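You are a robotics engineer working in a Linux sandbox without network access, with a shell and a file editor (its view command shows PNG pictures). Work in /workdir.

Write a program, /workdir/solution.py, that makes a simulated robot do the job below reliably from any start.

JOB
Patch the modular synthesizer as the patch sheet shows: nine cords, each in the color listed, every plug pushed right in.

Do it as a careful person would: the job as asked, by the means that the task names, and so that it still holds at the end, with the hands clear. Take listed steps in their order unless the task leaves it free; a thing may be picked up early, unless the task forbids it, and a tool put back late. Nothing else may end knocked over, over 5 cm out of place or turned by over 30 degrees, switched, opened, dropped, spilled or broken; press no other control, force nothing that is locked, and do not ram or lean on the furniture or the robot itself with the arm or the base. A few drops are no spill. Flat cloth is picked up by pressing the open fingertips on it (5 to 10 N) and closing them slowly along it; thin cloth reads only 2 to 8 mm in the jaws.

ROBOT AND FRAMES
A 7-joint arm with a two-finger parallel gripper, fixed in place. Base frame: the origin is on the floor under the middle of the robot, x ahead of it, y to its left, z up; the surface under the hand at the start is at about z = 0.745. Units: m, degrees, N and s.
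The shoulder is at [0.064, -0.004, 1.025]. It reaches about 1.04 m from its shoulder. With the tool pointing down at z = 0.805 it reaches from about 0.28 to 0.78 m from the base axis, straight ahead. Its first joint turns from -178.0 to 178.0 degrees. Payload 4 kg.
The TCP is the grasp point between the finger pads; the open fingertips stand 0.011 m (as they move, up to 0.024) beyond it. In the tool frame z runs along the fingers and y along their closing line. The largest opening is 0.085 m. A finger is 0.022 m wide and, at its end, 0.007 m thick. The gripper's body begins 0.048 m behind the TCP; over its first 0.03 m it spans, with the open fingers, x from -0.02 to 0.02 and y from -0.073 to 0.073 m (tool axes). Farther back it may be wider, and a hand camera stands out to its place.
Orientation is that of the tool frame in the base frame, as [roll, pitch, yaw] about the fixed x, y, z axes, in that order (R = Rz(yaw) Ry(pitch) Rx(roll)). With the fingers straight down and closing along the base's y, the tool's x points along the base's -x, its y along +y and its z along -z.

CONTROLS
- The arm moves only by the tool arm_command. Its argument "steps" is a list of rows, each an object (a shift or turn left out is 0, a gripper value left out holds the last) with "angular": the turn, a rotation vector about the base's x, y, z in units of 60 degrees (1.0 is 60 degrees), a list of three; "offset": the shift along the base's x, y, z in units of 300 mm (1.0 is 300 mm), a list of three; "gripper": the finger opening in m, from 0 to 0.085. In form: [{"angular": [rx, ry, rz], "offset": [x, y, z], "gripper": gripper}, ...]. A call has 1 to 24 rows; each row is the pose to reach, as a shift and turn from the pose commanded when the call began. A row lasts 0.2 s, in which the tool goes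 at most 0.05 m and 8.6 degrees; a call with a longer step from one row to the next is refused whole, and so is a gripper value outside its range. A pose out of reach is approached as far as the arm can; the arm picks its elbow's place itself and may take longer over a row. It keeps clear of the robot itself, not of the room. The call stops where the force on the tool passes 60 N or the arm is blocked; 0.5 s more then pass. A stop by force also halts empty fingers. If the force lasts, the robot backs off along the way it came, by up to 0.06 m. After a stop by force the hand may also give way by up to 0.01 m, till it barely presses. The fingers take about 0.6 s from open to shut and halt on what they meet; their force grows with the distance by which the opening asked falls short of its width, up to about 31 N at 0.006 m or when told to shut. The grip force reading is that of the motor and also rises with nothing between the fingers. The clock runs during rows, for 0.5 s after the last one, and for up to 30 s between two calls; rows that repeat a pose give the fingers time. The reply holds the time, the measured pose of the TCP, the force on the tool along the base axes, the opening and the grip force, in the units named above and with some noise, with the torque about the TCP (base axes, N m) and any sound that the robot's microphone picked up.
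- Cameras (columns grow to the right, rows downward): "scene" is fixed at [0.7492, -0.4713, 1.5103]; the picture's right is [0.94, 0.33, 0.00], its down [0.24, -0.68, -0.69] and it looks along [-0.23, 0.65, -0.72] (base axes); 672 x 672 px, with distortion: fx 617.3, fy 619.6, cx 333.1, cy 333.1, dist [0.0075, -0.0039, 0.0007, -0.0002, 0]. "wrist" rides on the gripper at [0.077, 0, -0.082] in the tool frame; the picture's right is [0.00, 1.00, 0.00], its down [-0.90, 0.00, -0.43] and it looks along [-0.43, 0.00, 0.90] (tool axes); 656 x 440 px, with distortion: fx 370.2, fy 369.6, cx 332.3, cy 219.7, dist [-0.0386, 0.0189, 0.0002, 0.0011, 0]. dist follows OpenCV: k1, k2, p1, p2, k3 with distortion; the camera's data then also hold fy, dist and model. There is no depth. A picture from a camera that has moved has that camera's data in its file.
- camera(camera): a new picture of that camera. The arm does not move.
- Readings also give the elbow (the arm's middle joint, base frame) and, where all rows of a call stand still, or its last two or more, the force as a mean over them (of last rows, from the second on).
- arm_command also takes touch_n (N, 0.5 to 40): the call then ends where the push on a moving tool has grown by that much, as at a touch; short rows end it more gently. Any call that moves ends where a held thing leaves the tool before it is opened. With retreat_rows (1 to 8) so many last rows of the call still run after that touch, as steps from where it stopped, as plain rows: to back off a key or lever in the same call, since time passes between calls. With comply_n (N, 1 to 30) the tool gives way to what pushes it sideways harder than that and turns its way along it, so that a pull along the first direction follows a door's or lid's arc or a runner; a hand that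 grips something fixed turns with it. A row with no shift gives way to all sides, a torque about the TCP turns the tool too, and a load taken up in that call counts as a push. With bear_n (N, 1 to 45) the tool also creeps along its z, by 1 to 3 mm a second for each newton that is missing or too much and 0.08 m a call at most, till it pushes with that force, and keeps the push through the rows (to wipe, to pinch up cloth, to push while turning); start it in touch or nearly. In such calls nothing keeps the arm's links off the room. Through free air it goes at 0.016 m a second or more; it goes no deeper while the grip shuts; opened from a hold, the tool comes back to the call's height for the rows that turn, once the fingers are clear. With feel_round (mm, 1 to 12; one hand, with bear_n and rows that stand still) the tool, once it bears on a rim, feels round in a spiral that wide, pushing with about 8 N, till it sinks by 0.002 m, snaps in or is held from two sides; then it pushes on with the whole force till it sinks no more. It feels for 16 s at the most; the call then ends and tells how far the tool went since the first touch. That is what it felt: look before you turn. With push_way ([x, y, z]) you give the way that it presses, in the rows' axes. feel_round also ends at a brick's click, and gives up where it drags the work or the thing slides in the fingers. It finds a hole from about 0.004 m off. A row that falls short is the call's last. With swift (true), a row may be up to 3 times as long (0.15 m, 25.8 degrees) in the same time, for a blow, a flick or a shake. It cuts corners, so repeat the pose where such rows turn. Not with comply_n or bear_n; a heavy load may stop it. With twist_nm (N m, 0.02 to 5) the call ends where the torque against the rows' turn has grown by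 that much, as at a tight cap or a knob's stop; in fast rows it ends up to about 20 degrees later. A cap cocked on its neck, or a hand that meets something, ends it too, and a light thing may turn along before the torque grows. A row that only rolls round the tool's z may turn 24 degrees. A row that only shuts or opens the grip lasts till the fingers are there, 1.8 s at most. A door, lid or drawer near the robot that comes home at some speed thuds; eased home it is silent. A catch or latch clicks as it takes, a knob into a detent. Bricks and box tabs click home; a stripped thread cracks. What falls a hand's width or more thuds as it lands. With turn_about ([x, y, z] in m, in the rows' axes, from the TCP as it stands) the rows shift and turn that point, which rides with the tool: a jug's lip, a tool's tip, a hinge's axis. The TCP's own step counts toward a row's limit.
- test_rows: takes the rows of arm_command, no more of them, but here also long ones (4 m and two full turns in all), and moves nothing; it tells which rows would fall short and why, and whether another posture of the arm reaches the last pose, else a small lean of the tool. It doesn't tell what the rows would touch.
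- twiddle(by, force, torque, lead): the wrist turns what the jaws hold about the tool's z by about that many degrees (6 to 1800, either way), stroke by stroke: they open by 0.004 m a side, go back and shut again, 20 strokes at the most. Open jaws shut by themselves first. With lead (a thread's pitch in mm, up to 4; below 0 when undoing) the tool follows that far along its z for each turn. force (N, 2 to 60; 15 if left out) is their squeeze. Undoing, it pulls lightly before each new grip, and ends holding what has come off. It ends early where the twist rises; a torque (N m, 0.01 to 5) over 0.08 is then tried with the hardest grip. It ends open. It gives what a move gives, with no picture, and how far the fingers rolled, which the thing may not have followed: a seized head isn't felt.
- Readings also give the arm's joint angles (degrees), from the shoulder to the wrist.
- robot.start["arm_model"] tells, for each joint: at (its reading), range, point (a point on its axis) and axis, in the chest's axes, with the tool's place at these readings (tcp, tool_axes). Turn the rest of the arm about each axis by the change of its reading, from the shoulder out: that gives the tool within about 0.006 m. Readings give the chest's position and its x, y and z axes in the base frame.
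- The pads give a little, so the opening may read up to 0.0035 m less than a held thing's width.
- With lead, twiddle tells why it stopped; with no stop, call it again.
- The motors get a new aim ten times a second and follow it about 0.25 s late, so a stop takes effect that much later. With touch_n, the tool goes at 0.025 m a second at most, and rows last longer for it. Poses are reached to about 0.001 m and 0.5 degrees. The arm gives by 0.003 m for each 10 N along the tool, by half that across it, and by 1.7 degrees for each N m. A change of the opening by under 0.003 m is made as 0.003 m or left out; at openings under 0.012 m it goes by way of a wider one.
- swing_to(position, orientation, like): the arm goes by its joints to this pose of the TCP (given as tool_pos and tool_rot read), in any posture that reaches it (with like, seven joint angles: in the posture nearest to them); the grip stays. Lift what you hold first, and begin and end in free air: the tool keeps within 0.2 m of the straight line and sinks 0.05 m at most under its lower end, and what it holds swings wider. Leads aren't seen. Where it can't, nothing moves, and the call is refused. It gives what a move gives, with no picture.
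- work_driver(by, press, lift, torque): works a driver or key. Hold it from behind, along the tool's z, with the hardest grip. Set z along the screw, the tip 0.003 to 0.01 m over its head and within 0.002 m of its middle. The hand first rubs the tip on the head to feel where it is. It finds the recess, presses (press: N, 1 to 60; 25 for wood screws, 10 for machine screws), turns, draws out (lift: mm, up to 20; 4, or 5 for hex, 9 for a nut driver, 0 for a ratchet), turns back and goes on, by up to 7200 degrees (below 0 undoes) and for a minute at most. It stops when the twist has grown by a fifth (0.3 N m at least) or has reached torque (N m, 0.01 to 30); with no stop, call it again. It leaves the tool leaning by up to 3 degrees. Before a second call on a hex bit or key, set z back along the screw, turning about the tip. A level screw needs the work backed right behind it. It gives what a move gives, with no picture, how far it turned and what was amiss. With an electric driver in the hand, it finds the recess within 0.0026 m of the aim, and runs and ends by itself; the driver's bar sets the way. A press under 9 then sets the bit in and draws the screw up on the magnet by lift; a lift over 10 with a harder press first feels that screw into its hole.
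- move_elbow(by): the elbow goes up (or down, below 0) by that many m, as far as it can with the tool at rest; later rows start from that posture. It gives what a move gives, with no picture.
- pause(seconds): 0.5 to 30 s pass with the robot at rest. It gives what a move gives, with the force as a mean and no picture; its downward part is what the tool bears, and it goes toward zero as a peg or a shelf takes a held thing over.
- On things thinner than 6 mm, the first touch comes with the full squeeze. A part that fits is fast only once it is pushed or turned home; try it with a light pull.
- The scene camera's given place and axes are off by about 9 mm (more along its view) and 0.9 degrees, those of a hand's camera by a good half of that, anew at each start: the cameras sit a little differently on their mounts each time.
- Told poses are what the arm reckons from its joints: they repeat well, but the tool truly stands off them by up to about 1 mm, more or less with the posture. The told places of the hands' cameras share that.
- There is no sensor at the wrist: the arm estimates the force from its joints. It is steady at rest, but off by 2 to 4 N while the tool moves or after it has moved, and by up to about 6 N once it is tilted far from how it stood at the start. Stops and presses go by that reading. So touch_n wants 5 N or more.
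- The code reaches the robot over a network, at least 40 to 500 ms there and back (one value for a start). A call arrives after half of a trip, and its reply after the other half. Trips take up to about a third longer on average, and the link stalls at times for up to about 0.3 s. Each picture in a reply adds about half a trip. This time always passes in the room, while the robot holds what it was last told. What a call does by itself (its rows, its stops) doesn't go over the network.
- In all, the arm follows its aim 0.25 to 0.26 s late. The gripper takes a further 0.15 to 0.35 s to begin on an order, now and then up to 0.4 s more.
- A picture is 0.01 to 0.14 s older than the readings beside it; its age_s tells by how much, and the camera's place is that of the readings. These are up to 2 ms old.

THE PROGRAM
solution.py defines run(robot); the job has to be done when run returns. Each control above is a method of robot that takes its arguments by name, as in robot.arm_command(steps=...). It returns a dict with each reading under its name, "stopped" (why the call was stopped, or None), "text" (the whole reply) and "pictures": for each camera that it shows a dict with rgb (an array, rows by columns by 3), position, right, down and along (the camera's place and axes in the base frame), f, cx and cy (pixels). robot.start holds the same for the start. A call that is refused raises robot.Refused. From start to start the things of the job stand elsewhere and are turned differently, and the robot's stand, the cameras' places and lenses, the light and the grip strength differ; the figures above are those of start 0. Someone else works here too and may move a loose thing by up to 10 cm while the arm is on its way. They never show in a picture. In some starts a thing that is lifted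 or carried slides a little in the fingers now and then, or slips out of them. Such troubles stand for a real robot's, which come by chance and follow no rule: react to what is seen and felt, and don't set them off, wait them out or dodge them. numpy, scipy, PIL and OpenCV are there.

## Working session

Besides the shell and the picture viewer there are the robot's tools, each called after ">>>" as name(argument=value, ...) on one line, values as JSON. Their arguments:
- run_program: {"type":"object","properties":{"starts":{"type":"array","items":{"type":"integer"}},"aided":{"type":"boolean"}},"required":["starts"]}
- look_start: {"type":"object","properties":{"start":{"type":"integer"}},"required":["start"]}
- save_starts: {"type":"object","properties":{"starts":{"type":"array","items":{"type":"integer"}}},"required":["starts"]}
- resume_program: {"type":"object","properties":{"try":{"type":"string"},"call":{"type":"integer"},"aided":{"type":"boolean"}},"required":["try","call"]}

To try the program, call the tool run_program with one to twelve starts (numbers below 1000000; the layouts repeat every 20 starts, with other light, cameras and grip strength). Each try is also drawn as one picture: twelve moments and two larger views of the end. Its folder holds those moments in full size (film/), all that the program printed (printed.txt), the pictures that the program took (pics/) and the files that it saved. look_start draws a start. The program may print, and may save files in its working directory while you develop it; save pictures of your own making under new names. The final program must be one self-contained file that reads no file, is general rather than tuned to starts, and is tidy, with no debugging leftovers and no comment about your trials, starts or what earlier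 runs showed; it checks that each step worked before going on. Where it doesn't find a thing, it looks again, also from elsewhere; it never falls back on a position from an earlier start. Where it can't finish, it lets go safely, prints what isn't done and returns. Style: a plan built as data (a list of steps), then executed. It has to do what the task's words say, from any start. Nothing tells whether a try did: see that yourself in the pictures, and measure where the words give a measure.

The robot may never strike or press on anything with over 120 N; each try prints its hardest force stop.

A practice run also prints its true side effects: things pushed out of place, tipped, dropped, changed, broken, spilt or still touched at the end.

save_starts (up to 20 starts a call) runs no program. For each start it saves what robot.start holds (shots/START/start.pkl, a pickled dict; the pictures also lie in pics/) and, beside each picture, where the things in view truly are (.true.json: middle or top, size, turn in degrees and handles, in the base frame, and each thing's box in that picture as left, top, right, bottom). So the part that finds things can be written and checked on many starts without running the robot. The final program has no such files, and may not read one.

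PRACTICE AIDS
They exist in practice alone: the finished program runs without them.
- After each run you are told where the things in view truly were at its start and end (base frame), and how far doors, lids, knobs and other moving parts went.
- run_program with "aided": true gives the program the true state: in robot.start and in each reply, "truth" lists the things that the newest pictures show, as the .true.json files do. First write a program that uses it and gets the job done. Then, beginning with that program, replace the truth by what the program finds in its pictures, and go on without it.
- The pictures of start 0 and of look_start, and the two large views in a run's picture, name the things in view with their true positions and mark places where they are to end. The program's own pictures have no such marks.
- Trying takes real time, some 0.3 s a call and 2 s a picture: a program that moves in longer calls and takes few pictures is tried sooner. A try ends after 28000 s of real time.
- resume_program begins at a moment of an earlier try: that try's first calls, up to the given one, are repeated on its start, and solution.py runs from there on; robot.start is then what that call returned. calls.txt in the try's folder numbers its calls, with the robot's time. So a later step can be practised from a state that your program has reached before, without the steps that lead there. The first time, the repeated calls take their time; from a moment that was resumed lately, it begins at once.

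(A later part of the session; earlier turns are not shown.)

```bash
cd /workdir; cat src/e_room.py src/f_pilot.py
```

```text
# ---------------------------------------------------------------- the room

class Room:
    """The synthesizer with its plugs, and all else that the hand has to keep clear of."""

    def __init__(self, panel):
        self.panel = panel
        self.plugged = {}

    @property
    def table(self):
        return self.panel[2, 3] - CASE_HEIGHT

    @property
    def right(self):
        return self.panel[:3, 0]

    @property
    def back(self):
        return self.panel[:3, 1]

    def jack(self, name):
        return apply(self.panel, JACKS[name])

    def spot(self, x, y, height=0.0):
        """The point at this height over the table."""
        return apply(self.panel, np.array([x, y, height - CASE_HEIGHT]))

    def local(self, points):
        return apply(inverse(self.panel), points)

    def obstacles(self, arches):
        """Rounded boxes in the panel frame: case, patch sheet, wall, knobs, plugs, and the space of their cords."""
        boxes = [(CASE_LOW, CASE_HIGH, 0), ([-0.27, 0.09, -1], [0.27, 1, 0.05], 0), ([-0.27, 0.125, -1], [0.27, 1, 0.27], 0),
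                 ([-2, -1, -1], [-0.66, 1, 2], 0)]
        boxes += [([x, KNOB_ROW, 0], [x, KNOB_ROW, 0.01], 0.009) for x in MODULE_X]
        boxes += [(JACKS[name], JACKS[name] + UP * 0.04, BARREL_RADIUS) for name in self.plugged]
        if arches:
            boxes += [(JACKS[name], JACKS[name] + UP * 0.075, 0.045) for name in self.plugged]
        return [np.array(column, np.float32) for column in zip(*boxes)]

    def clearance(self, points, arches=False):
        """Distance of points from the obstacles, up to 0.03 m."""
        local = self.local(points).astype(np.float32)
        flat = local.reshape(-1, 3)
        least = np.full(len(flat), 0.03, np.float32)
        for low, high, radius in zip(*self.obstacles(arches)):
            near = np.flatnonzero((flat[:, 1] > low[1] - radius - 0.03) & (flat[:, 2] < high[2] + radius + 0.03))
            outside = np.maximum(np.maximum(low - flat[near], flat[near] - high), 0)
            least[near] = np.minimum(least[near], norm(outside) - radius)
        return least.reshape(local.shape[:-1])

    def ground(self, point):
        """The height of what lies under a point: the panel or the table."""
        local = self.local(point)[:2]
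        return self.panel[2, 3] if np.all((local > CASE_LOW[:2]) & (local < CASE_HIGH[:2])) else self.table

    def hand_clearance(self, poses, arches=False, touching=False):
        """For each pose, how near the hand comes to anything; with `touching`, the fingertips may reach the ground."""
        poses = np.asarray(poses)
        points = HAND @ poses[:, :3, :3].transpose(0, 2, 1) + poses[:, None, :3, 3]
        points[:, HAND[:, 2] > 0.008, 2] += 0.009 * touching
        return np.minimum(self.clearance(points, arches), points[..., 2] - self.table).min(1)


@dataclass
class Cord:
    """A loose cord on the table, as seen from one of its plugs."""
    plug: Plug
    other: Plug = None
    path: np.ndarray = None
    covered: int = 0


class TableMap:
    """What lies on the table, in cells of a millimetre."""

    def __init__(self, room, views, low=(-0.64, -0.38), high=(0.64, 0.2), without=None):
        self.room, self.frame, self.low = room, room.panel, np.array(low)
        xs, ys = (np.arange(a, b, 0.001) for a, b in zip(low, high))
        grid = np.stack([*np.meshgrid(xs, ys), np.full((len(ys), len(xs)), 0.003 - CASE_HEIGHT)], -1)
        free = (np.abs(grid[..., 0]) > CASE_HIGH[0] + 0.06 * (grid[..., 1] > CASE_HIGH[1])) | (grid[..., 1] < CASE_LOW[1])
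        points, nearest = apply(self.frame, grid), np.full(free.shape, 9.0)
        self.depth = {colour: np.full(free.shape, -0.6, np.float32) for colour in COLOURS}
        for view in views:
            distance = norm(points - view.place)
            rows, columns = np.nonzero(free & (distance < np.minimum(nearest, 0.6)))
            pixels = view.project(points[rows, columns])
            shown = view.shows(pixels, 4) & (sample(cv2.dilate(view.hand, disc(4)), pixels) < 0.5)
            if without is not None:
                spine = view.project(without.at(np.linspace(-0.05, 0, 26)))
                shown &= norm(pixels[:, None] - spine).min(1) * view.pixel_size(without.middle) > 0.006
            cells = rows[shown], columns[shown]
            nearest[cells] = distance[cells]
            for colour in COLOURS:
                self.depth[colour][cells] = sample(view.field(colour), pixels[shown]) * view.pixel_size(points[cells]) * 1000
        self.seen = nearest < 9
        self.taken = (np.max(list(self.depth.values()), 0) > 0).astype(np.uint8)
        self.taken = cv2.morphologyEx(self.taken, cv2.MORPH_OPEN, np.ones((2, 2), np.uint8))

    def cells(self, points):
        return (apply(inverse(self.frame), points)[..., :2] - self.low) * 1000

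    def points(self, cells):
        flat = cells / 1000 + self.low
        return apply(self.frame, np.concatenate([flat, np.full(flat.shape[:-1] + (1,), CORD_RADIUS - CASE_HEIGHT)], -1))

    def draw(self, image, points, value, width):
        cv2.polylines(image, [np.round(self.cells(points) * 4).astype(np.int32)], False, value, width, shift=2)

    def heights(self, plugs):
        """How high the loose things stand in each cell."""
        heights = 0.005 * self.taken.astype(np.float32)
        for plug in plugs:
            self.draw(heights, plug.at(np.array([0, PIN - 0.001])), 0.007, 3)
            self.draw(heights, plug.at(np.array([-0.028, -0.003])), 0.0095, 8)
        return heights

    def in_the_way(self, heights, plug, grasps):
        """For each grasp of the plug, how many points of the fingers would meet other loose things."""
        heights = heights.copy()
        self.draw(heights, plug.at(np.array([-0.036, PIN - 0.003])), 0, 12)
        points = FINGERTIPS @ grasps[:, :3, :3].transpose(0, 2, 1) + grasps[:, None, :3, 3]
        tops = sample(heights, self.cells(points))
        return np.sum((tops > 0.002) & (points[..., 2] < self.room.table + tops), 1)

    def follow(self, plug, others):
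        """Trace a plug's cord to one of the other plugs; the path that keeps best to its colour and bends least wins."""
        own = self.depth[plug.colour]
        crossing = np.max([self.depth[colour] for colour in COLOURS if colour != plug.colour], 0)
        toll = np.minimum(np.clip(1.3 - own, 0, 4), np.where(crossing > -1.5, 1.0, 4)).astype(np.float32)
        ends = [(other, *self.cells(other.at(np.array([-BARREL - RELIEF, 0])))) for other in others]
        ahead, start = self.cells(plug.at(np.array([-0.05, -BARREL - RELIEF])))
        paths, bends, costs = start[None, None], np.zeros(1), np.zeros(1)
        headings = np.array([np.arctan2(*(ahead - start)[::-1])])
        turns = np.radians([-34, -24, -16, -9, -4, 0, 4, 9, 16, 24, 34])
        best = (np.inf, None, None)
        for count in range(1, 61):
            parent, bend = np.repeat(np.arange(len(costs)), len(turns)), np.tile(turns, len(costs))
            heading = headings[parent] + bend
            step = 5 * np.column_stack([np.cos(heading), np.sin(heading)])
            place = paths[parent, -1] + step
            cost = costs[parent] + sample(toll, place) + sample(toll, place - step / 2) + 3 * bend ** 2 + 5 * (bend - bends[parent]) ** 2
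            order = np.argsort(cost)
            keys = np.round(np.column_stack([place / 2, heading / 0.25]))[order] @ [1e6, 1e3, 1]
            keep = order[np.sort(np.unique(keys, return_index=True)[1])[:160]]
            paths = np.concatenate([paths[parent[keep]], place[keep, None]], 1)
            headings, bends, costs = heading[keep], bend[keep], cost[keep]
            for other, end, front in ends if count * 0.005 > CORD_LENGTH - 0.03 else ():
                total = costs + 2 * norm(paths[:, -1] - end) + 20 * (1 - unit(step[keep]) @ unit(front - end))
                if total.min() < min(best[0], costs.min() + 25, 85):
                    best = (total.min(), other, paths[total.argmin()])
        self.cost = best[0]  #DBG
        _, other, path = best
        if other is None:
            path = paths[0][:max(2, np.argmax(np.append(np.cumsum(sample(toll, paths[0]) > 1.5) > 2, True)) - 2)]
        fine = np.concatenate([path[:-1] + k * np.diff(path, axis=0) for k in (0, 0.25, 0.5, 0.75)])
        return Cord(plug, other, self.points(path), int(np.sum((sample(crossing, fine) > -0.3) & (sample(own, fine) < 0))))

    def cords(self, plugs):
        return [self.follow(plug, [other for other in plugs if other.colour == plug.colour and other is not plug]) for plug in plugs]


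def plugs_on_table(room, views, colours=COLOURS):
    """All plugs that lie flat on the table in these views."""
    found = [plug for view in views for colour in colours for plug in lying_plugs(view, colour, room.table)]
    return distinct([plug for plug in found if room.clearance(plug.middle[None])[0] > 0.002])


# ---------------------------------------------------------------- getting about

class Pilot:
    """Takes the hand through the room, clear of everything and within the arm's reach."""

    def __init__(self, arm, room):
        self.arm, self.room, self.kinematics = arm, room, arm.kinematics

    def raised(self, tool, height):
        return shifted(tool, UP * max(0.0, self.room.table + height - apply(tool, PINCH)[2]))

    def outward(self, point):
        return level(point - self.kinematics.shoulder)

    def routes(self, start, goal):
        """Ways to a pose that pass over all that is in between, the lowest first."""
        heights = [(0, 0), (0.12, 0), (0, 0.12), (0.12, 0.12), (0.2, 0), (0, 0.2), (0.2, 0.12), (0.2, 0.2), (0.27, 0.2), (0.27, 0.27)]
        for long_way in (False, True):
            found = 0
            for first, last in heights:
                a, b = self.raised(start, first), self.raised(goal, last)
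                across = [a, *turning(a, b, long_way)]
                if found < 2 and self.room.hand_clearance([a, *path_through(across, 0.03, 15)], arches=True).min() > 0.008:
                    found += 1
                    yield path_through([start, *across, goal])

    def rows_to(self, goal, untwisted=True):
        """Rows to a pose that the joints allow, or None; if `untwisted`, the arm has to arrive in a plain posture."""
        for rows in self.routes(self.arm.aim, goal):
            (joints,), (margin,), (elbow,) = self.kinematics.track(self.arm.joints, [rows])
            plain = np.all(np.abs(joints[[2, 4]]) < np.radians([55, 105])) and self.kinematics.margin(joints) > 5
            if margin > min(2.5, self.kinematics.margin(self.arm.joints) - 1) and elbow > self.room.table + 0.25 and (plain or not untwisted):
                return np.concatenate([rows, rows[-1:]])
        return None

    def swing_over(self, goal):
        """Swing by the joints to a high place from which the goal can be reached; tells whether that worked."""
        place, stages = apply(goal, PINCH), []
        (posture,), _ = self.kinematics.postures([goal])
        for inward, tilt, height in itertools.product((0, 0.1, 0.2, -0.1), (0, 20, -20), (0.27, 0.22)):
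            x, y, _ = self.room.local(place - inward * self.outward(place))
            turn = about(np.cross(self.outward(place), UP), tilt) @ goal[:3, :3]
            stages.append(pose(self.room.spot(x, min(y, -0.13), height), turn, PINCH))
        postures, margins, _ = self.kinematics.track(posture, [path_through([goal, self.raised(goal, 0.12), stage]) for stage in stages])
        usable = [k for k in range(len(stages)) if margins[k] > 3]
        return any(self.arm.swing(stages[k], postures[k]) for k in usable[:5:2])

    def swing_home(self):
        """Swing to a high posture with a nearly straight wrist, from which any other is easy to reach."""
        toward = self.room.panel[:3, 3]
        for wrist, elbow in ((15, 130), (0, 120), (35, 120)):
            joints = np.append(np.arctan2(toward[1], toward[0]), np.radians([-15, 0, elbow, 0, wrist, 0]))
            place, turn, _, _ = self.kinematics.forward(joints[None])
            if self.arm.swing(pose(place[0], turn[0]), joints):
                return

    def travel(self, goal, grip=None):
        """Take the empty hand to a pose; a twisted arm is straightened out on the way."""
        for attempt in range(4):
            rows = self.rows_to(goal, untwisted=attempt == 0)
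            if rows is not None and self.arm.follow(rows, grip):
                return
            if attempt < 3:
                self.arm.move(self.raised(self.arm.aim, 0.24), grip=grip)
                if self.arm.pose[2, 3] > self.room.table + 0.17 and not self.swing_over(goal):
                    self.swing_home()
        raise Trouble("the arm finds no way to its goal")

    def look_from(self, viewpoints):
        """A view from one of the first of these poses that are free and within reach, or None."""
        _, margins = self.kinematics.postures(viewpoints)
        free = (tool for tool, margin in zip(viewpoints, margins)
                if margin > 10 and self.room.hand_clearance([tool], arches=True)[0] > 0.012)
        free = list(itertools.islice(free, 4))
        if not free:
            return None
        self.travel(next((tool for tool in free if self.rows_to(tool) is not None), free[0]), OPENING)
        return self.arm.look()

    def look_at(self, target, distance, heading=None, lean=0, aside=0.0):
        """A view of a place from about this distance; the camera leans along the heading and stands `aside` to its right."""
        outward = self.outward(target)
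        heading = self.room.back if heading is None else heading
        viewpoints = []
        for more, farther, turn in itertools.product((0, 12, -12, 24, -24, 36, 48), (1, 1.2, 1.45), (0, -25, 25, -50, 50)):
            sight = about(np.cross(outward, UP), more) @ leaning(about(UP, turn) @ heading, lean)
            tool = viewpoint(target, distance * farther, sight, about(UP, turn) @ heading)
            viewpoints.append((abs(more) / 12 + 6 * farther + abs(turn) / 25, shifted(tool, np.cross(heading, UP) * aside * farther)))
        return self.look_from([tool for _, tool in sorted(viewpoints, key=lambda item: item[0])])

    def best_path(self, choices, tether=None):
        """Of (cost, legs) choices for the loaded hand, the legs that suit the arm best; a leg is a list of poses."""
        paths = [path_through([self.arm.aim] + [tool for leg in legs for tool in leg]) for _, legs in choices]
        _, margins, elbows = self.kinematics.track(self.arm.joints, paths)
        costs = np.array([cost for cost, _ in choices]) + np.maximum(14 - margins, 0) / 3
        log("  paths", len(paths), "ok", int((margins > 1.5).sum()), "best margin", margins.max())  #DBG
        for k in np.argsort(costs):
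            if margins[k] < 1.5 or elbows[k] < self.room.table + 0.2 or (tether is not None and not tether(paths[k])):
                continue
            if self.room.hand_clearance(paths[k], touching=True).min() > 0.0015:
                log("  path", k, costs[k], margins[k])  #DBG
                return choices[k][1]
        return None


# ---------------------------------------------------------------- grasps

@dataclass
class Grasp:
    """A way to take a plug. The hand comes from `out`, and its fingers make the angle `slant` with the plug."""
    out: np.ndarray
    slant: float
    camera: int     # 1 with the camera on the cord's side, -1 on the pin's
    slide: float    # along the plug, from the usual place
    cost: float = 0.0

    @property
    def fits_jack(self):
        """Whether the hand stays clear of the panel when the plug goes in."""
        return self.camera > 0 and self.slant < 80 and self.slide <= 0

    def depth(self, plug, ground):
        """How far past the plug's axis the fingertips can reach."""
        corners = apply(self.tool(plug, 0.0), block((-0.011, 0.011), (-0.015, 0.015), (FINGER_END,)))
        return min(0.0065, (corners[:, 2].min() - ground - 0.0002) / max(self.out[2], 0.05))

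    def tool(self, plug, depth):
        out = unit(self.out - (self.out @ plug.axis) * plug.axis)
        sine, cosine = np.sin(np.radians(self.slant)), np.cos(np.radians(self.slant))
        turn = axes(plug.axis * cosine - out * sine, self.camera * (-plug.axis * sine - out * cosine))
        lead = np.sign(round(cosine, 3))
        along = -0.003 - 0.022 * sine if self.camera > 0 and self.slant < 80 else -BARREL / 2 - 0.004 * lead
        return pose(plug.at(along + self.slide) - out * depth, turn, np.array([self.camera * lead * FINGER_HALF_WIDTH, 0, FINGER_END]))

    def pose_for(self, plug, room):
        return self.tool(plug, self.depth(plug, room.ground(plug.middle)))


def possible_grasps(plug, room):
    """Grasps that reach well round the plug, with the ones that lead straight to a jack cheapest."""
    top = axes(plug.axis, UP - 0.3 * room.back * (abs(plug.axis[2]) > 0.8))[:, 0]
    ways = [(68, 1, 0, 0), (76, 1, 0, 0.4), (60, 1, 0, 0.5)]
    ways += [(slant, camera, slide, 8 + abs(slant - 90) / 20 + abs(slide) * 100) for slide in (0, 0.006, -0.006)
             for slant, camera in ((90, 1), (90, -1), (70, -1), (55, -1), (110, 1), (110, -1), (120, 1), (135, 1))]
    grasps = [Grasp(about(plug.axis, roll) @ top, slant, camera, slide, cost + abs(roll) / 50)
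              for roll in (0, 20, -20, 45, -45, 70, -70, 95, -95, 125, -125) for slant, camera, slide, cost in ways if roll == 0 or slide == 0]
    return [grasp for grasp in grasps if grasp.out[2] > -0.2 and grasp.depth(plug, room.ground(plug.middle)) > 0.003]


def holding(held, axis, toward):
    """The tool's rotation that points a held plug along `axis`, with the fingers reaching for it along `toward`."""
    return axes(axis, toward) @ axes(held.axis, UP).T


def placing(held, tip, axis, toward):
    return pose(tip, holding(held, axis, toward), held.at(PIN))


def spread(views, plug):
    """The widest angle, round a plug's axis, between views that show it."""
    sights = [np.cross(view.place - plug.middle, plug.axis) for view in views if shows_plug(view, plug)]
    return max((angle_between(a, b) for a in sights for b in sights), default=0.0)


def settle(views, plug, room):
    """Fit a plug to views from different sides, and let it rest on the ground where it seems to."""
    others = plugs_in_space(views, plug.colour, lambda points: norm(points - plug.middle) < 0.02)
    free = min([fit_plug(views, plug), *others], key=lambda fit: fit.misfit + 0.002 * norm(fit.middle - plug.middle))
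    ground = room.ground(free.middle)
    supports = [(0.0125, ground + 0.00175), *lying_on(ground)]
    gaps = [free.at(along)[2] - height for along, height in supports]
    log("  free fit", [v.n for v in views if shows_plug(v, free)], "gaps", (np.array(gaps) * 1e3).round(1), "tilt %.1f misfit %.2f spread %.0f" % (np.degrees(np.arcsin(free.axis[2])), free.misfit * 1e3, spread(views, free)))  #DBG
    if min(gaps) > 0.003:
        return free
    flat = abs(free.axis[2]) < np.sin(np.radians(3.5))
    return fit_plug(views, free, supports[1:] if flat else [supports[np.argmin(gaps)]])
```

```bash
cd /workdir; sed -n 1,340p src/g_skills.py
```

```text
# ---------------------------------------------------------------- the work

STATIONS = [(-0.36, 0.0), (-0.34, -0.18), (-0.11, -0.17), (0.11, -0.17), (0.34, -0.18), (0.36, 0.0)]
HEADINGS = (0, 8, -8, 16, -16, 24, -24)
CARRY_HEIGHT, LAID_REACH = 0.335, 0.235
GOOD_FIT, FAIR_FIT, NO_FIT = 0.0005, 0.0008, 0.0014
# Where a pin feels for its jack, in mm ahead of and beside the place that the pictures give.
SEARCH = [(0, 0), (1.8, 0), (-1.8, 0), (3.6, 0), (-3.6, 0), (0.9, 1.6), (0.9, -1.6), (5.4, 0), (-5.4, 0), (-0.9, 1.6), (-0.9, -1.6),
          (7.2, 0), (-7.2, 0)]


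@dataclass
class Landing:
    """Where the free end of a cord is laid while its other end goes into a jack."""
    spot: np.ndarray
    outward: np.ndarray     # from the jack to the spot
    cost: float


class Patcher:
    """The skills that the plan is made of."""

    def __init__(self, robot):
        self.arm = Arm(robot)
        self.room = self.pilot = self.map = None
        self.held = None        # the plug in the hand, in the tool frame
        self.loose = []         # plugs on the table at the last survey
        self.cords = []
        self.cord = None        # the one in work
        self.landing = None
        self.trail = []         # poses that the held plug has come through
        self.dropped = None     # where a plug was lost
        self.unloaded = 0.0     # the upward force reading before a push
        self.failed = []        # places where a grasp did not work

    # ---- looking

    def find_synthesizer(self):
        """Find the panel, and how the hand camera truly sits."""
        arm = self.arm
        start_view = arm.look()
        panel, share = find_panel(arm.scene())
        if panel is None:
            raise Trouble("the synthesizer is not in the scene picture")
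        panel[2, 3] = TABLE_Z + CASE_HEIGHT
        room = self.room = Room(panel)
        self.pilot = Pilot(arm, room)
        views = []
        for x, y in ((-0.06, -0.05), (0.06, -0.08), (-0.15, -0.08)):
            views.append(self.pilot.look_at(room.spot(x, y), 0.38))
            panel, share = find_panel(views[-1]) if views[-1] else (None, 0)
            log("panel", share)  #DBG
            if share > 0.7:
                break
        else:
            raise Trouble("the hand camera does not find the panel")
        room.panel = panel
        for x, y, distance, turn, lean in ((-0.13, 0.0, 0.2, -20, 10), (0.08, 0.0, 0.22, 25, 0), (0.16, -0.06, 0.32, 0, 0)):
            views.append(self.pilot.look_at(room.spot(x, y, CASE_HEIGHT), distance, about(UP, turn) @ room.back, lean))
        views = [start_view] + [view for view in views if view]
        panel, correction, fingers = calibrate(views, panel, arm.told_mount)
        panel, share = fit_panel(views[1:], panel, (0.0015,))
        log("calibrated", panel_numbers(panel), correction, fingers, share)  #DBG
        if share < 0.7 or fingers < 0.35:
            raise Trouble("the pictures of the panel and the fingers do not agree")
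        room.panel, arm.correction = panel, correction

    def survey(self, everywhere=False):
        """Map the loose cords; places where none lay before are left out, unless `everywhere` is set."""
        room = self.room
        known = np.concatenate([cord.path for cord in self.cords]) if self.cords and not everywhere else None
        spots = [room.spot(x, y) for x, y in STATIONS]
        if known is not None:
            nearest = set(norm(known[:, None] - np.array(spots)).argmin(1))
            spots = [spot for k, spot in enumerate(spots) if k in nearest or k in (2, 3)]
        if (self.arm.pose[:3, 3] - room.panel[:3, 3]) @ room.right > 0:
            spots.reverse()
        views = [view for view in (self.pilot.look_at(spot, 0.34) for spot in spots) if view]
        self.follow_panel(views)
        self.map, self.loose = TableMap(room, views), plugs_on_table(room, views)
        self.cords = self.map.cords(self.loose)
        log("survey", [v.n for v in views], [(c.plug.colour[0], *np.round(room.local(c.plug.middle)[:2] * 1e3).astype(int).tolist(), c.other is not None, c.covered) for c in self.cords])  #DBG

    def panel_in(self, view):
        """The panel's pose as this view gives it."""
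        panel, share = fit_panel([view], self.room.panel, (0.003, 0.0015))
        log("  panel moved", (panel[:3, 3] - self.room.panel[:3, 3]) * 1e3, share)  #DBG
        if share < 0.4:
            raise Trouble("the panel is not where it was")
        return panel

    def follow_panel(self, views):
        """Find the panel anew if it has been moved."""
        if fit_panel(views, self.room.panel, (0.003, 0.0015))[1] < 0.5:
            panel, share = max((find_panel(view) for view in views), key=lambda fit: fit[1])
            log("PANEL anew", share, None if panel is None else panel_numbers(panel))  #DBG
            if share > 0.6:
                self.room.panel = fit_panel(views, panel, (0.003, 0.0015))[0]

    def search(self, colour, target, distance, wanted):
        """Plugs of a colour that are loose around a place, in any attitude."""
        room = self.room
        standing = np.array([room.jack(name) + UP * BARREL / 2 for name in room.plugged] + [np.zeros(3)])

        def possible(points):
            heights = points[:, 2] - room.table
            return wanted(points) & (heights > 0) & (heights < 0.16) & (norm(points[:, None] - standing).min(1) > 0.012)

        views = [self.pilot.look_at(target, distance, lean=lean, aside=aside * distance) for lean, aside in ((0, -0.3), (22, 0), (0, 0.3))]
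        views = [view for view in views if view]
        plugs = [fit_plug(views, plug) for view in views for plug in lying_plugs(view, colour, room.table)]
        plugs = distinct([plug for plug in plugs + plugs_in_space(views, colour, possible)
                          if plug.misfit < 0.0006 and possible(plug.at(np.array([-BARREL, 0]))).all() and spread(views, plug) > 8])
        log("  search", [v.n for v in views], *[f"{np.round(room.local(p.front) * 1e3)}{np.round(p.axis @ room.panel[:3, :3], 1)}{p.misfit * 1e3:.2f}" for p in plugs])  #DBG
        return plugs

    def lay_there(self, plug):
        """Whether this plug is one of those that lay on the table at the last survey."""
        return any(old.colour == plug.colour and norm(old.middle - plug.middle) < 0.012 and old.axis @ plug.axis > 0.85 for old in self.loose)

    # ---- taking a plug

    def best_grasp(self, plug, table_map, others):
        room = self.room
        grasps = possible_grasps(plug, room)
        if not grasps:
            return None
        tools = np.array([grasp.pose_for(plug, room) for grasp in grasps])
        _, margins = self.arm.kinematics.postures(tools)
        hindered = table_map.in_the_way(table_map.heights(others), plug, tools) if table_map else np.zeros(len(tools))
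        for grasp, margin, count in zip(grasps, margins, hindered):
            grasp.cost += max(12 - margin, 0) / 3 + 1.5 * min(count, 8) + 0.1 * count if margin > 4 else np.inf
        best = None
        for grasp, tool in sorted(zip(grasps, tools), key=lambda pair: pair[0].cost):
            if grasp.cost >= (best.cost if best else np.inf):
                break
            clearance = room.hand_clearance([tool, shifted(tool, grasp.out * 0.035)], touching=True).min()
            grasp.cost += max(0.008 - clearance, 0) * 500
            if clearance > 0.0025 and (best is None or grasp.cost < best.cost):
                best = grasp
        return best

    def examine(self, plug, grasp):
        """Look at a plug closely, from both sides; gives its pose and the views."""
        tool = grasp.pose_for(plug, self.room)
        heading, views = level(tool[:3, 0] + tool[:3, 2]), []
        for aside, lean in ((0.065, -20), (-0.065, -20), (0.1, 0), (-0.1, 0)):
            views += [view for view in [self.pilot.look_at(plug.middle, 0.19, heading, lean, aside)] if view]
            if len(views) > 1:
                fitted = settle(views, plug, self.room)
                if fitted.misfit < (GOOD_FIT if len(views) < 3 else FAIR_FIT) and spread(views, fitted) > 18:
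                    return fitted, views
        self.failed.append(plug.middle)
        raise Trouble("the plug is not to be made out where it was")

    def take(self, plug, grasp):
        """Look at a plug closely, choose the grasp anew and grip it; gives the grasp."""
        arm, room = self.arm, self.room
        plug, views = self.examine(plug, grasp)
        x, y, _ = room.local(plug.middle)
        around = TableMap(room, views, (x - 0.08, y - 0.08), (x + 0.08, y + 0.08), plug)
        grasp = self.best_grasp(plug, around, [other for other in plugs_on_table(room, views) if norm(other.middle - plug.middle) > 0.008])
        if grasp is None:
            self.failed.append(plug.middle)
            raise Trouble("the plug cannot be gripped")
        self.pilot.travel(shifted(grasp.pose_for(plug, room), grasp.out * 0.035), OPENING)
        near = arm.look()
        plug = settle(views + [near], plug, room)
        log("  take", (room.local(plug.front) * 1e3).round(), (plug.axis @ room.panel[:3, :3]).round(2), "misfit %.2f near %.2f" % (plug.misfit * 1e3, plug_misfit([near], plug.colour, plug.front, plug.axis)[0] * 1e3), grasp.slant, grasp.camera, grasp.out.round(2), grasp.cost)  #DBG
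        if shows_plug(near, plug) and plug_misfit([near], plug.colour, plug.front, plug.axis)[0] > NO_FIT:
            raise Trouble("the plug is no longer where it was")
        self.failed.append(plug.middle)
        tool = grasp.pose_for(plug, room)
        arm.move(tool, step=0.012, rest=1)
        if (arm.pose[:3, 3] - tool[:3, 3]) @ grasp.out < 0.0025:
            arm.grip(0.0)
        if not 0.0075 < arm.gap < 0.0108:
            arm.look(True)  #DBG
            arm.grip(OPENING)
            arm.shift(grasp.out * 0.035)
            raise Trouble("the fingers did not get the plug")
        self.failed.pop()
        held = plug.moved(inverse(arm.look().tool))
        log("  held", held.front, held.axis, arm.gap, arm.reply["gripper_force"])  #DBG
        self.held = Plug(plug.colour, held.front * [1, 0, 1], unit(held.axis * [1, 0, 1]))
        self.trail = [shifted(arm.aim, UP * 0.004)]
        self.carry([shifted(arm.aim, unit(grasp.out + UP) * 0.04)], 0.015)
        return grasp

    def carry(self, poses, step=0.025, rest=0):
        done = self.arm.move(*poses, step=step, rest=rest)
        if not done:
            self.arm.move(self.arm.aim, rest=2)
        self.check_grip()
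        if not done:
            raise Trouble("the arm could not carry the plug all the way")
        self.trail += poses

    def check_grip(self):
        if self.arm.gap < 0.007:
            self.dropped = apply(self.arm.pose, PINCH)
            raise Trouble("the plug slipped from the fingers")

    def put_down(self, places, tether=None):
        """Lay the held plug flat on the table, at the first that will do of these places for its tip, each with its direction."""
        arm, choices = self.arm, []
        for cost, (tip, axis) in enumerate(places):
            tool = placing(self.held, tip * [1, 1, 0] + UP * (self.room.table + BARREL_RADIUS + 0.0005), axis, -UP)
            tool = shifted(tool, UP * max(0, self.room.table + 0.0007 - apply(tool, FINGERTIPS)[:, 2].min()))
            for height, long_way in itertools.product((0.04, 0.08, 0.13), (False, True)):
                start, end = self.pilot.raised(arm.aim, height), self.pilot.raised(tool, height)
                choices.append((cost + 10 * height + 2 * long_way, [[start, *turning(start, end, long_way), shifted(tool, UP * 0.015)], [tool]]))
        legs = self.pilot.best_path(choices, tether)
        if legs is None:
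            raise Trouble("there is no place to put the plug down")
        self.carry(legs[0], 0.02)
        self.carry(legs[1], 0.008)
        arm.grip(OPENING)
        self.held = None
        arm.shift(UP * 0.05, step=0.02)

    # ---- plugging in

    def headings(self, held, jack):
        """Directions from which the hand can put a held plug into a jack, each with its cost."""
        room = self.room
        headings = [about(UP, angle) @ room.back for angle in HEADINGS]
        homes = [placing(held, room.jack(jack) - UP * PIN, -UP, heading) for heading in headings]
        clearances = room.hand_clearance(homes, touching=True)
        return [(abs(angle) / 12 + max(0.008 - clearance, 0) * 400, heading)
                for angle, heading, clearance in zip(HEADINGS, headings, clearances) if clearance > 0.002]

    def insert(self, jack):
        """Put the held plug, which stands upright over the jack, in; then let go of it."""
        arm, room = self.arm, self.room
        heading, place = level(arm.aim[:3, 2]), room.jack(jack)
        for height in (0.016, 0.007):
            self.carry([placing(self.held, place + UP * height, -UP, heading)], 0.008, rest=1)
            place = apply(self.panel_in(arm.look()), JACKS[jack])
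        surface = None
        for ahead, aside in SEARCH:
            target = place + (heading * ahead + np.cross(heading, UP) * aside) / 1000 - UP * (surface or 0)
            depth = self.feel_for_hole(target, heading, 0.0024 if surface is None else 0.0018)
            if depth > 0.007:
                break
            surface = depth if surface is None else surface + min(depth, 0)
            self.carry([placing(self.held, target + UP * (0.004 - min(depth, 0)), -UP, heading)], 0.004)
            arm.look(True)  #DBG
        else:
            raise Trouble("the pin does not find the jack")
        load = self.press(self.held, 20, PIN + 0.0012 - depth)
        log("RESULT", jack, "snap" if arm.snapped else "NO SNAP", (ahead, aside), "load %.1f" % load, "surface", surface)  #DBG
        room.plugged[jack], self.held = self.held.colour, None
        self.release()
        there = arm.snapped or self.press_home(jack, place, heading)
        self.back_off()
        arm.look(); arm.scene()  #DBG
        if not there:
            del room.plugged[jack]
            self.dropped = place
            raise Trouble("the plug does not stand in the jack")

    def back_off(self):
        aim = self.arm.aim
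        self.arm.move(shifted(aim, -0.035 * aim[:3, 2]), shifted(aim, -0.07 * aim[:3, 2] + 0.03 * UP), step=0.018)

    def step_down(self, plug, target, upright, gain, way=1):
        """Lower a held plug by 2 mm, keeping it upright over the target although the arm gives and drifts under the load."""
        arm = self.arm
        tip, aimed = apply(arm.pose, plug.at(PIN)), apply(arm.aim, plug.at(PIN))
        drift = arm.kinematics.drift(arm.joints) * 0.8 * (way * (tip[2] - aimed[2]) > 0.0015)
        turn = rotation(0.7 * rotation_vector(upright @ arm.pose[:3, :3].T)) @ arm.aim[:3, :3]
        arm.move(pose(aimed + gain * (target - tip) * [1, 1, 0] - (UP + drift) * 0.002 * way, turn, plug.at(PIN)))
        tip, aimed = apply(arm.pose, plug.at(PIN)), apply(arm.aim, plug.at(PIN))
        frame = axes(UP, np.cross(level(upright[:, 2]), UP)); log("   push", ((tip - target) @ frame * 1e3).round(1), ((tip - aimed) @ frame * 1e3).round(1), (arm.force @ frame).round(1), arm.gap)  #DBG
        return target[2] - tip[2], tip[2] - aimed[2]

    def wiggle(self):
        """Circle a little under the load, which frees a pin that binds in its jack."""
        angles = np.linspace(0, 2 * np.pi, 9)
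        circle = [shifted(self.arm.aim, 0.0025 * np.array([np.cos(angle), np.sin(angle), 0])) for angle in angles]
        self.arm.follow(circle + [self.arm.aim])

    def feel_for_hole(self, target, heading, rim):
        """Lower the held plug until it stops or is well in, and give its depth; only past `rim` is it pushed with some force."""
        arm, upright = self.arm, holding(self.held, -UP, heading)
        arm.snapped, self.unloaded = False, arm.force[2]
        for _ in range(25):
            depth, give = self.step_down(self.held, target, upright, 0.45)
            self.check_grip()
            if depth > 0.007 or give > (0.0028 if depth < rim else 0.0105):
                break
            if give > 0.007:
                self.wiggle()
        return depth

    def press(self, plug, limit, travel):
        """Push a gripped plug down until it snaps in, the load passes `limit` or the hand has gone `travel`; gives the highest load."""
        arm, gap, highest = self.arm, self.arm.gap, 0.0
        target, upright = apply(arm.pose, plug.at(PIN)), holding(plug, -UP, level(arm.pose[:3, 2]))
        for _ in range(40):
            depth, _ = self.step_down(plug, target, upright, 0.45)
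            highest = max(highest, arm.force[2] - self.unloaded)
            if arm.snapped or depth > travel or abs(arm.gap - gap) > 0.002:
                break
            if highest > 12:
                self.wiggle()
            if arm.snapped or highest > limit:
                break
        return highest

    def release(self):
        """Take the load off a plug in its jack, and open the fingers."""
        self.arm.move(self.arm.pose, step=0.005)
        self.arm.grip(OPENING)
        self.arm.look()

    def press_home(self, jack, place, heading):
        """Push a plug right in with the fingers closed on its strain relief, so that they bear on the barrel's rim.

        Tells whether a plug stood in the jack.
        """
        arm, turn, there = self.arm, axes(leaning(heading, 74), UP), False
        for standing_out in (0.003, 0.0065, 0.0):
            plug = Plug(self.room.plugged[jack], place + UP * standing_out, -UP)
            tool = pose(plug.at(-BARREL - 0.002) + heading * 0.007, turn, np.array([-FINGER_HALF_WIDTH, 0, FINGER_END]))
            arm.move(shifted(arm.aim, UP * 0.004), tool, step=0.008, turn=4, rest=1)
            arm.look()
            arm.move(tool, rest=1)
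            arm.grip(0.0)
            self.unloaded, gap, load = arm.force[2], arm.gap, 0.0
            log("  relief", arm.gap); arm.look(True)  #DBG
            if 0.003 < gap < 0.008:
                load = self.press(plug.moved(inverse(arm.pose)), 42, 0.012)
            log("RESULT2", jack, "snap" if arm.snapped else "NO SNAP", "load %.1f" % load, gap, arm.gap); arm.look(True)  #DBG
            self.release()
            there |= gap > 0.003
            if arm.snapped or load > 42:
```

```bash
cd /workdir; sed -n 341,660p src/g_skills.py
```

```text
                return True
        return there

    def unplug(self, jack):
        """Pull the plug out of a jack, and keep hold of it."""
        arm, room = self.arm, self.room
        colour = room.plugged.pop(jack)
        try:
            grasp = Grasp(-room.back, 68, 1, 0)
            plug = Plug(colour, room.jack(jack), -UP)
            held = plug.moved(inverse(grasp.tool(plug, 0.0065)))
            headings = [heading for _, heading in sorted(self.headings(held, jack), key=lambda item: item[0])]
        finally:
            room.plugged[jack] = colour
        homes = [placing(held, plug.at(PIN), -UP, heading) for heading in headings]
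        ways = [(home, heading) for home, heading in zip(homes, headings) if arm.kinematics.postures([home])[1][0] > 4]
        if not ways:
            raise Trouble("the plug cannot be reached to be pulled out")
        home, heading = ways[0]
        self.pilot.travel(shifted(home, -0.04 * home[:3, 2] + 0.01 * UP), OPENING)
        place = apply(self.panel_in(arm.look()), JACKS[jack])
        arm.move(placing(held, place - UP * PIN, -UP, heading), step=0.01, rest=1)
        arm.grip(0.0)
        rest, low = arm.force[2], arm.pose[2, 3]
        for _ in range(25):
            self.step_down(held, place, holding(held, -UP, heading), 0.45, -1)
            if arm.gap < 0.007 or arm.pose[2, 3] - low > PIN + 0.003 or rest - arm.force[2] > 30:
                break
            if rest - arm.force[2] > 8:
                self.wiggle()
        log("UNPLUG", jack, arm.gap, arm.pose[2, 3] - low); arm.look(True)  #DBG
        if arm.gap < 0.007 or arm.pose[2, 3] - low < PIN:
            self.release()
            arm.snapped = False
            self.press_home(jack, place, heading)
            self.back_off()
            raise Trouble("the plug does not come out")
        del room.plugged[jack]
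        self.held, self.trail = held, []
        self.carry([shifted(arm.pose, UP * 0.04)], 0.012)

    # ---- the first end of a cord

    def landings(self, jack, cord):
        """Places beside a jack for the cord's free end, the clearest first."""
        room, table_map = self.room, self.map
        taken = table_map.taken.copy()
        table_map.draw(taken, cord.path, 0, 12)
        for plug in (cord.plug, cord.other or cord.plug):
            table_map.draw(taken, plug.at(np.array([-0.034, 0])), 0, 14)
        room_left = cv2.distanceTransform(1 - taken, cv2.DIST_L2, 3) / 1000
        x, y, _ = JACKS[jack]
        landings = []
        for side, (front, cost) in itertools.product((-1, 1), ((-0.16, 0), (-0.18, 0.7), (-0.14, 1.0), (-0.12, 1.0))):
            spot = room.spot(x + side * np.sqrt(LAID_REACH ** 2 - (front - y) ** 2), front)
            outward = level(spot - room.jack(jack))
            if front > -0.13 and abs(room.local(spot)[0]) < CASE_HIGH[0] + 0.09:
                continue
            bed = spot + np.outer(np.linspace(-0.04, 0.03, 8), outward)
            crowding = np.mean(np.maximum(1 - sample(room_left, table_map.cells(bed)) / 0.03, 0))
            far = max(norm((spot - self.arm.kinematics.shoulder)[:2]) - 0.6, 0)
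            tried = sum(norm(place - spot) < 0.05 for place in self.failed)
            landings.append(Landing(spot, outward, cost + 6 * crowding + 25 * far + 3 * tried))
        return sorted(landings, key=lambda landing: landing.cost)

    def cord_cost(self, cord):
        """How much may go wrong in lifting this cord off the table."""
        crossings = sum(norm(cord.path[:, None] - other.path).min() < 0.004 for other in self.cords
                        if other.plug.colour == cord.plug.colour and other.plug is not cord.plug and other.plug is not cord.other)
        tried = sum(norm(place - cord.plug.middle) < 0.015 for place in self.failed)
        return 6 * min(cord.covered, 2) + 2 * crossings + 5 * (cord.other is None) + 7 * tried

    def choose_cord(self, colour, jack):
        choices = []
        for cord in self.cords:
            grasp = self.best_grasp(cord.plug, self.map, self.loose) if cord.plug.colour == colour else None
            if grasp:
                x, y, _ = self.room.local(cord.path.mean(0))
                cost = grasp.cost + self.cord_cost(cord) + self.landings(jack, cord)[0].cost + 8 * min(abs(x), 0.4) + 4 * max(y + 0.2, 0)
                choices.append((cost, cord, grasp))
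        log("  choices", [round(float(c[0]), 1) for c in choices])  #DBG
        return min(choices, key=lambda choice: choice[0], default=(0, None, None))[1:]

    def first_end(self, colour, jack):
        """Take a cord of this colour off the table and plug it into the jack."""
        cord, grasp = self.find_dropped_cord(colour)
        self.survey(everywhere=self.dropped is not None)
        self.dropped = None
        if cord is None:
            cord, grasp = self.choose_cord(colour, jack)
        if cord is None:
            self.survey(everywhere=True)
            cord, grasp = self.choose_cord(colour, jack)
        if cord is None:
            self.dropped = self.room.spot(0, -0.05)
            raise Trouble(f"no {colour} cord can be taken")
        self.cord = cord
        if not (self.take(cord.plug, grasp).fits_jack and self.lay_cord(jack)):
            self.bring_nearer()
            raise Trouble("the cord had to be laid nearer first")
        self.insert(jack)

    def find_dropped_cord(self, colour):
        """A cord that was lost over the synthesizer, and how to grip it."""
        if self.dropped is None or self.room.local(self.dropped)[1] < -0.2:
            return None, None
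        x, y, _ = self.room.local(self.dropped)
        plugs = self.search(colour, self.room.spot(x, min(y, -0.08)), 0.36, lambda points: norm(points - self.dropped) < 0.45)
        choices = [(Cord(plug, None, plug.at(np.array([-0.04, 0]))), self.best_grasp(plug, None, [])) for plug in plugs if not self.lay_there(plug)]
        return min((choice for choice in choices if choice[1]), key=lambda choice: choice[1].cost, default=(None, None))

    def lay_cord(self, jack):
        """Lift the held cord, lay its free end out on the table and bring the held plug over the jack; tells whether the arm can."""
        for landing in self.landings(jack, self.cord):
            legs = self.pilot.best_path(self.ways_with_cord(jack, landing))
            if legs:
                break
        else:
            return False
        log("  landing", self.room.local(landing.spot), landing.cost)  #DBG
        self.landing = landing
        self.loose = [plug for plug in self.loose if norm(self.cord.path[[0, -1]] - plug.at(-BARREL - RELIEF)).min() > 0.012]
        self.carry(legs[0], 0.022, rest=6)
        self.arm.look(); self.arm.scene()  #DBG
        self.carry(legs[1], 0.014)
        self.arm.scene()  #DBG
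        self.carry(legs[2], 0.018)
        self.arm.scene()  #DBG
        return True

    def ways_with_cord(self, jack, landing):
        """Ways to lift the whole cord, trail its free end to the landing and bring the held plug over the jack."""
        room, held, start = self.room, self.held, self.arm.aim
        hook, outward = held.at(-0.085), landing.outward
        here, touchdown = apply(start, hook), landing.spot + 0.05 * outward
        headings = self.headings(held, jack)
        choices = []
        for dip, skew, pull, long_way in itertools.product((65, 40), (0, 0.5), (0, 0.08, 0.16), (False, True)):
            turn = holding(held, -level(outward + skew * room.back), leaning(room.back, 90 - dip))
            x, y, _ = room.local(here - pull * self.pilot.outward(here))
            top = pose(room.spot(x, max(y, -0.2), CARRY_HEIGHT), turn, hook)
            lift = [*turning(start, top, long_way), pose(room.spot(x, np.clip(y, -0.2, -0.15), CARRY_HEIGHT), turn, hook),
                    pose(touchdown + UP * CARRY_HEIGHT, turn, hook)]
            lay = [pose(touchdown + UP * height - outward * back, turn, hook) for height, back in ((0.31, 0.005), (0.27, 0.075), (0.215, 0.135))]
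            for cost, heading in headings:
                arrive = [placing(held, room.jack(jack) + UP * height - heading * short, -UP, heading) for height, short in ((0.06, 0.025), (0.03, 0))]
                home = [placing(held, room.jack(jack) - UP * PIN, -UP, heading)]
                choices.append((cost + (65 - dip) / 40 + skew + 12 * pull + 0.5 * long_way, [lift, lay, arrive, home]))
        return choices

    def bring_nearer(self):
        """Draw the held plug and its cord to where the arm works more easily."""
        room = self.room
        plug = self.held.moved(self.arm.aim)
        x, y, _ = room.local(plug.at(PIN))
        inward = -np.sign(x) if abs(x) > 0.1 else np.sign(plug.axis @ room.right)
        self.put_down([(room.spot(x + inward * pull, front), inward * room.right) for pull in (0.2, 0.15, 0.1) for front in (-0.16, -0.2)])

    # ---- the second end

    def find_free_end(self, jack):
        """The plug at the other end of the cord that is in this jack, or None."""
        room = self.room
        root = room.jack(jack) + UP * (BARREL + RELIEF)
        near = self.landing.spot - 0.03 * self.landing.outward if self.dropped is None else self.dropped
        self.dropped = None
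        for (x, y, _), distance in ((room.local(near), 0.28), (JACKS[jack] - [0, 0.07, 0], 0.38)):
            plugs = self.search(room.plugged[jack], room.spot(x, min(y, -0.04)), distance, lambda points: norm(points - root) < CORD_LENGTH + 0.01)
            plugs = [plug for plug in plugs if not self.lay_there(plug)]
            if plugs:
                return min(plugs, key=lambda plug: norm(plug.middle - near) + 100 * plug.misfit)
        return None

    def second_end(self, first, jack):
        """Plug the free end of the cord that is in the jack `first` into the other jack."""
        room = self.room
        root = room.jack(first) + UP * (BARREL + RELIEF)

        def tether(path):
            return norm(path[:, :3, :3] @ self.held.at(-BARREL - RELIEF) + path[:, :3, 3] - root).max() < CORD_LENGTH - 0.035

        plug = self.find_free_end(first)
        grasp = plug and sum(norm(place - plug.middle) < 0.02 for place in self.failed) < 3 and self.best_grasp(plug, None, [])
        if not grasp:
            self.failed.append(self.landing.spot)
            self.unplug(first)
            if not self.lay_cord(first):
                raise Trouble("the arm cannot lay the cord anew")
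            self.insert(first)
            raise Trouble("the cord had to be laid anew")
        grasp = self.take(plug, grasp)
        legs = self.pilot.best_path(self.ways_with_free_end(jack), tether) if grasp.fits_jack else None
        if legs is None:
            spot, outward = self.landing.spot, self.landing.outward
            self.put_down([(spot - outward * short, about(UP, turn) @ outward) for short in (0, 0.03) for turn in (0, 25, -25)], tether)
            raise Trouble("the free end had to be laid out anew")
        self.carry(legs[0], 0.02)
        self.arm.look(); self.arm.scene()  #DBG
        self.carry(legs[1], 0.014)
        self.arm.scene()  #DBG
        self.insert(jack)

    def ways_with_free_end(self, jack):
        """Ways to bring the held plug over the jack so that the slack of its cord falls to the back."""
        room, held, start = self.room, self.held, self.arm.aim
        place, choices = room.jack(jack), []
        for (cost, heading), tilt, height, long_way in itertools.product(self.headings(held, jack), (50, 30), (0.15, 0.11), (False, True)):
            def tilted(tip, degrees):
                return placing(held, tip, leaning(-heading, degrees), heading)

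            lifted, over = self.pilot.raised(start, 0.15), tilted(place + UP * height, tilt)
            lower = [tilted(place + UP * 0.065 + heading * 0.015, tilt * 0.8), tilted(place + UP * 0.03, 0)]
            choices.append((cost + (50 - tilt) / 20 + 15 * (0.15 - height) + 3 * long_way,
                            [[lifted, *turning(lifted, over, long_way)], lower, [tilted(place - UP * PIN, 0)]]))
        return choices

    # ---- the steps of the plan

    def plug_in(self, colour, jack, other):
        """Put one end of the cord that joins two jacks into the first of them."""
        if jack not in self.room.plugged:
            if other in self.room.plugged:
                self.second_end(other, jack)
            else:
                self.first_end(colour, jack)

    def check_plugs(self):
        """Look whether each plug still stands in its jack."""
        room = self.room
        views = [self.pilot.look_at(room.spot(x, -0.02, CASE_HEIGHT), 0.3, lean=35) for x in (-0.14, 0, 0.14)]
        views = [view for view in views if view]
        gone = []
        for jack, colour in room.plugged.items():
            barrel = room.jack(jack) + np.outer(np.linspace(0.002, 0.022, 9), UP)
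            sights = [colour_depth(view, colour, barrel) for view in views]
            shares = [np.mean(depth > 0) for depth, shown in sights if shown.all()]
            log("CHECK", jack, np.round(shares, 2))  #DBG
            if shares and max(shares) < 0.4:
                gone.append(jack)
        for jack in gone:
            del room.plugged[jack]
            self.dropped = room.jack(jack)
        if gone:
            raise Trouble("no plug is seen in " + ", ".join(gone))

    def stand_clear(self):
        self.arm.move(self.pilot.raised(self.arm.aim, 0.28), grip=OPENING)

    def recover(self):
        """Take what the hand holds back the way it came and let go of it; then see whether the panel has been moved."""
        arm = self.arm
        if self.held is not None and arm.gap > 0.002 and self.trail:
            arm.move(*self.trail[::-1], step=0.018)
            self.dropped = apply(arm.pose, PINCH)
        self.held, self.trail = None, []
        arm.grip(OPENING)
        if self.pilot:
            arm.move(shifted(arm.aim, -0.04 * arm.aim[:3, 2]), self.pilot.raised(shifted(arm.aim, -0.04 * arm.aim[:3, 2]), 0.12))
            view = self.pilot.look_at(self.room.spot(0, -0.07), 0.38)
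            if view:
                self.follow_panel([view])


# ---------------------------------------------------------------- the plan

@dataclass
class Step:
    text: str
    skill: object
    arguments: tuple = ()
    attempts: int = 1


def make_plan():
    plan = [Step("find the synthesizer", Patcher.find_synthesizer, attempts=3)]
    for line, backward in WORK_ORDER:
        colour, *jacks = PATCH_SHEET[line]
        for jack, other in (jacks, jacks[::-1])[::-1 if backward else 1]:
            plan.append(Step(f"put a {colour} plug into {jack}", Patcher.plug_in, (colour, jack, other), attempts=7))
    return plan + [Step("check the plugs", Patcher.check_plugs)]


def execute(step, patcher, faults):
    """Carry out a step, with a recovery after each attempt that fails; tells whether it worked."""
    for attempt in range(step.attempts):
        log("STEP", step.text, attempt)  #DBG
        try:
            step.skill(patcher, *step.arguments)
            return True
        except faults as fault:
            print(f"{step.text}: {fault}")
            log("TROUBLE", fault); patcher.arm.scene()  #DBG
        try:
            patcher.recover()
        except faults as fault:
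            print(f"recovery: {fault}")
            log("TROUBLE recovery", fault)  #DBG
    return False


def run(robot):
    patcher, faults = Patcher(robot), (Trouble, robot.Refused, np.linalg.LinAlgError)
    first, *work = make_plan()
    undone = [first] + work
    if execute(first, patcher, faults):
        for _ in range(2):
            undone = [step for step in work if not execute(step, patcher, faults)]
            if not undone:
                break
        patcher.stand_clear()
    print("not done: " + "; ".join(step.text for step in undone) if undone else "all nine cords are patched")
```

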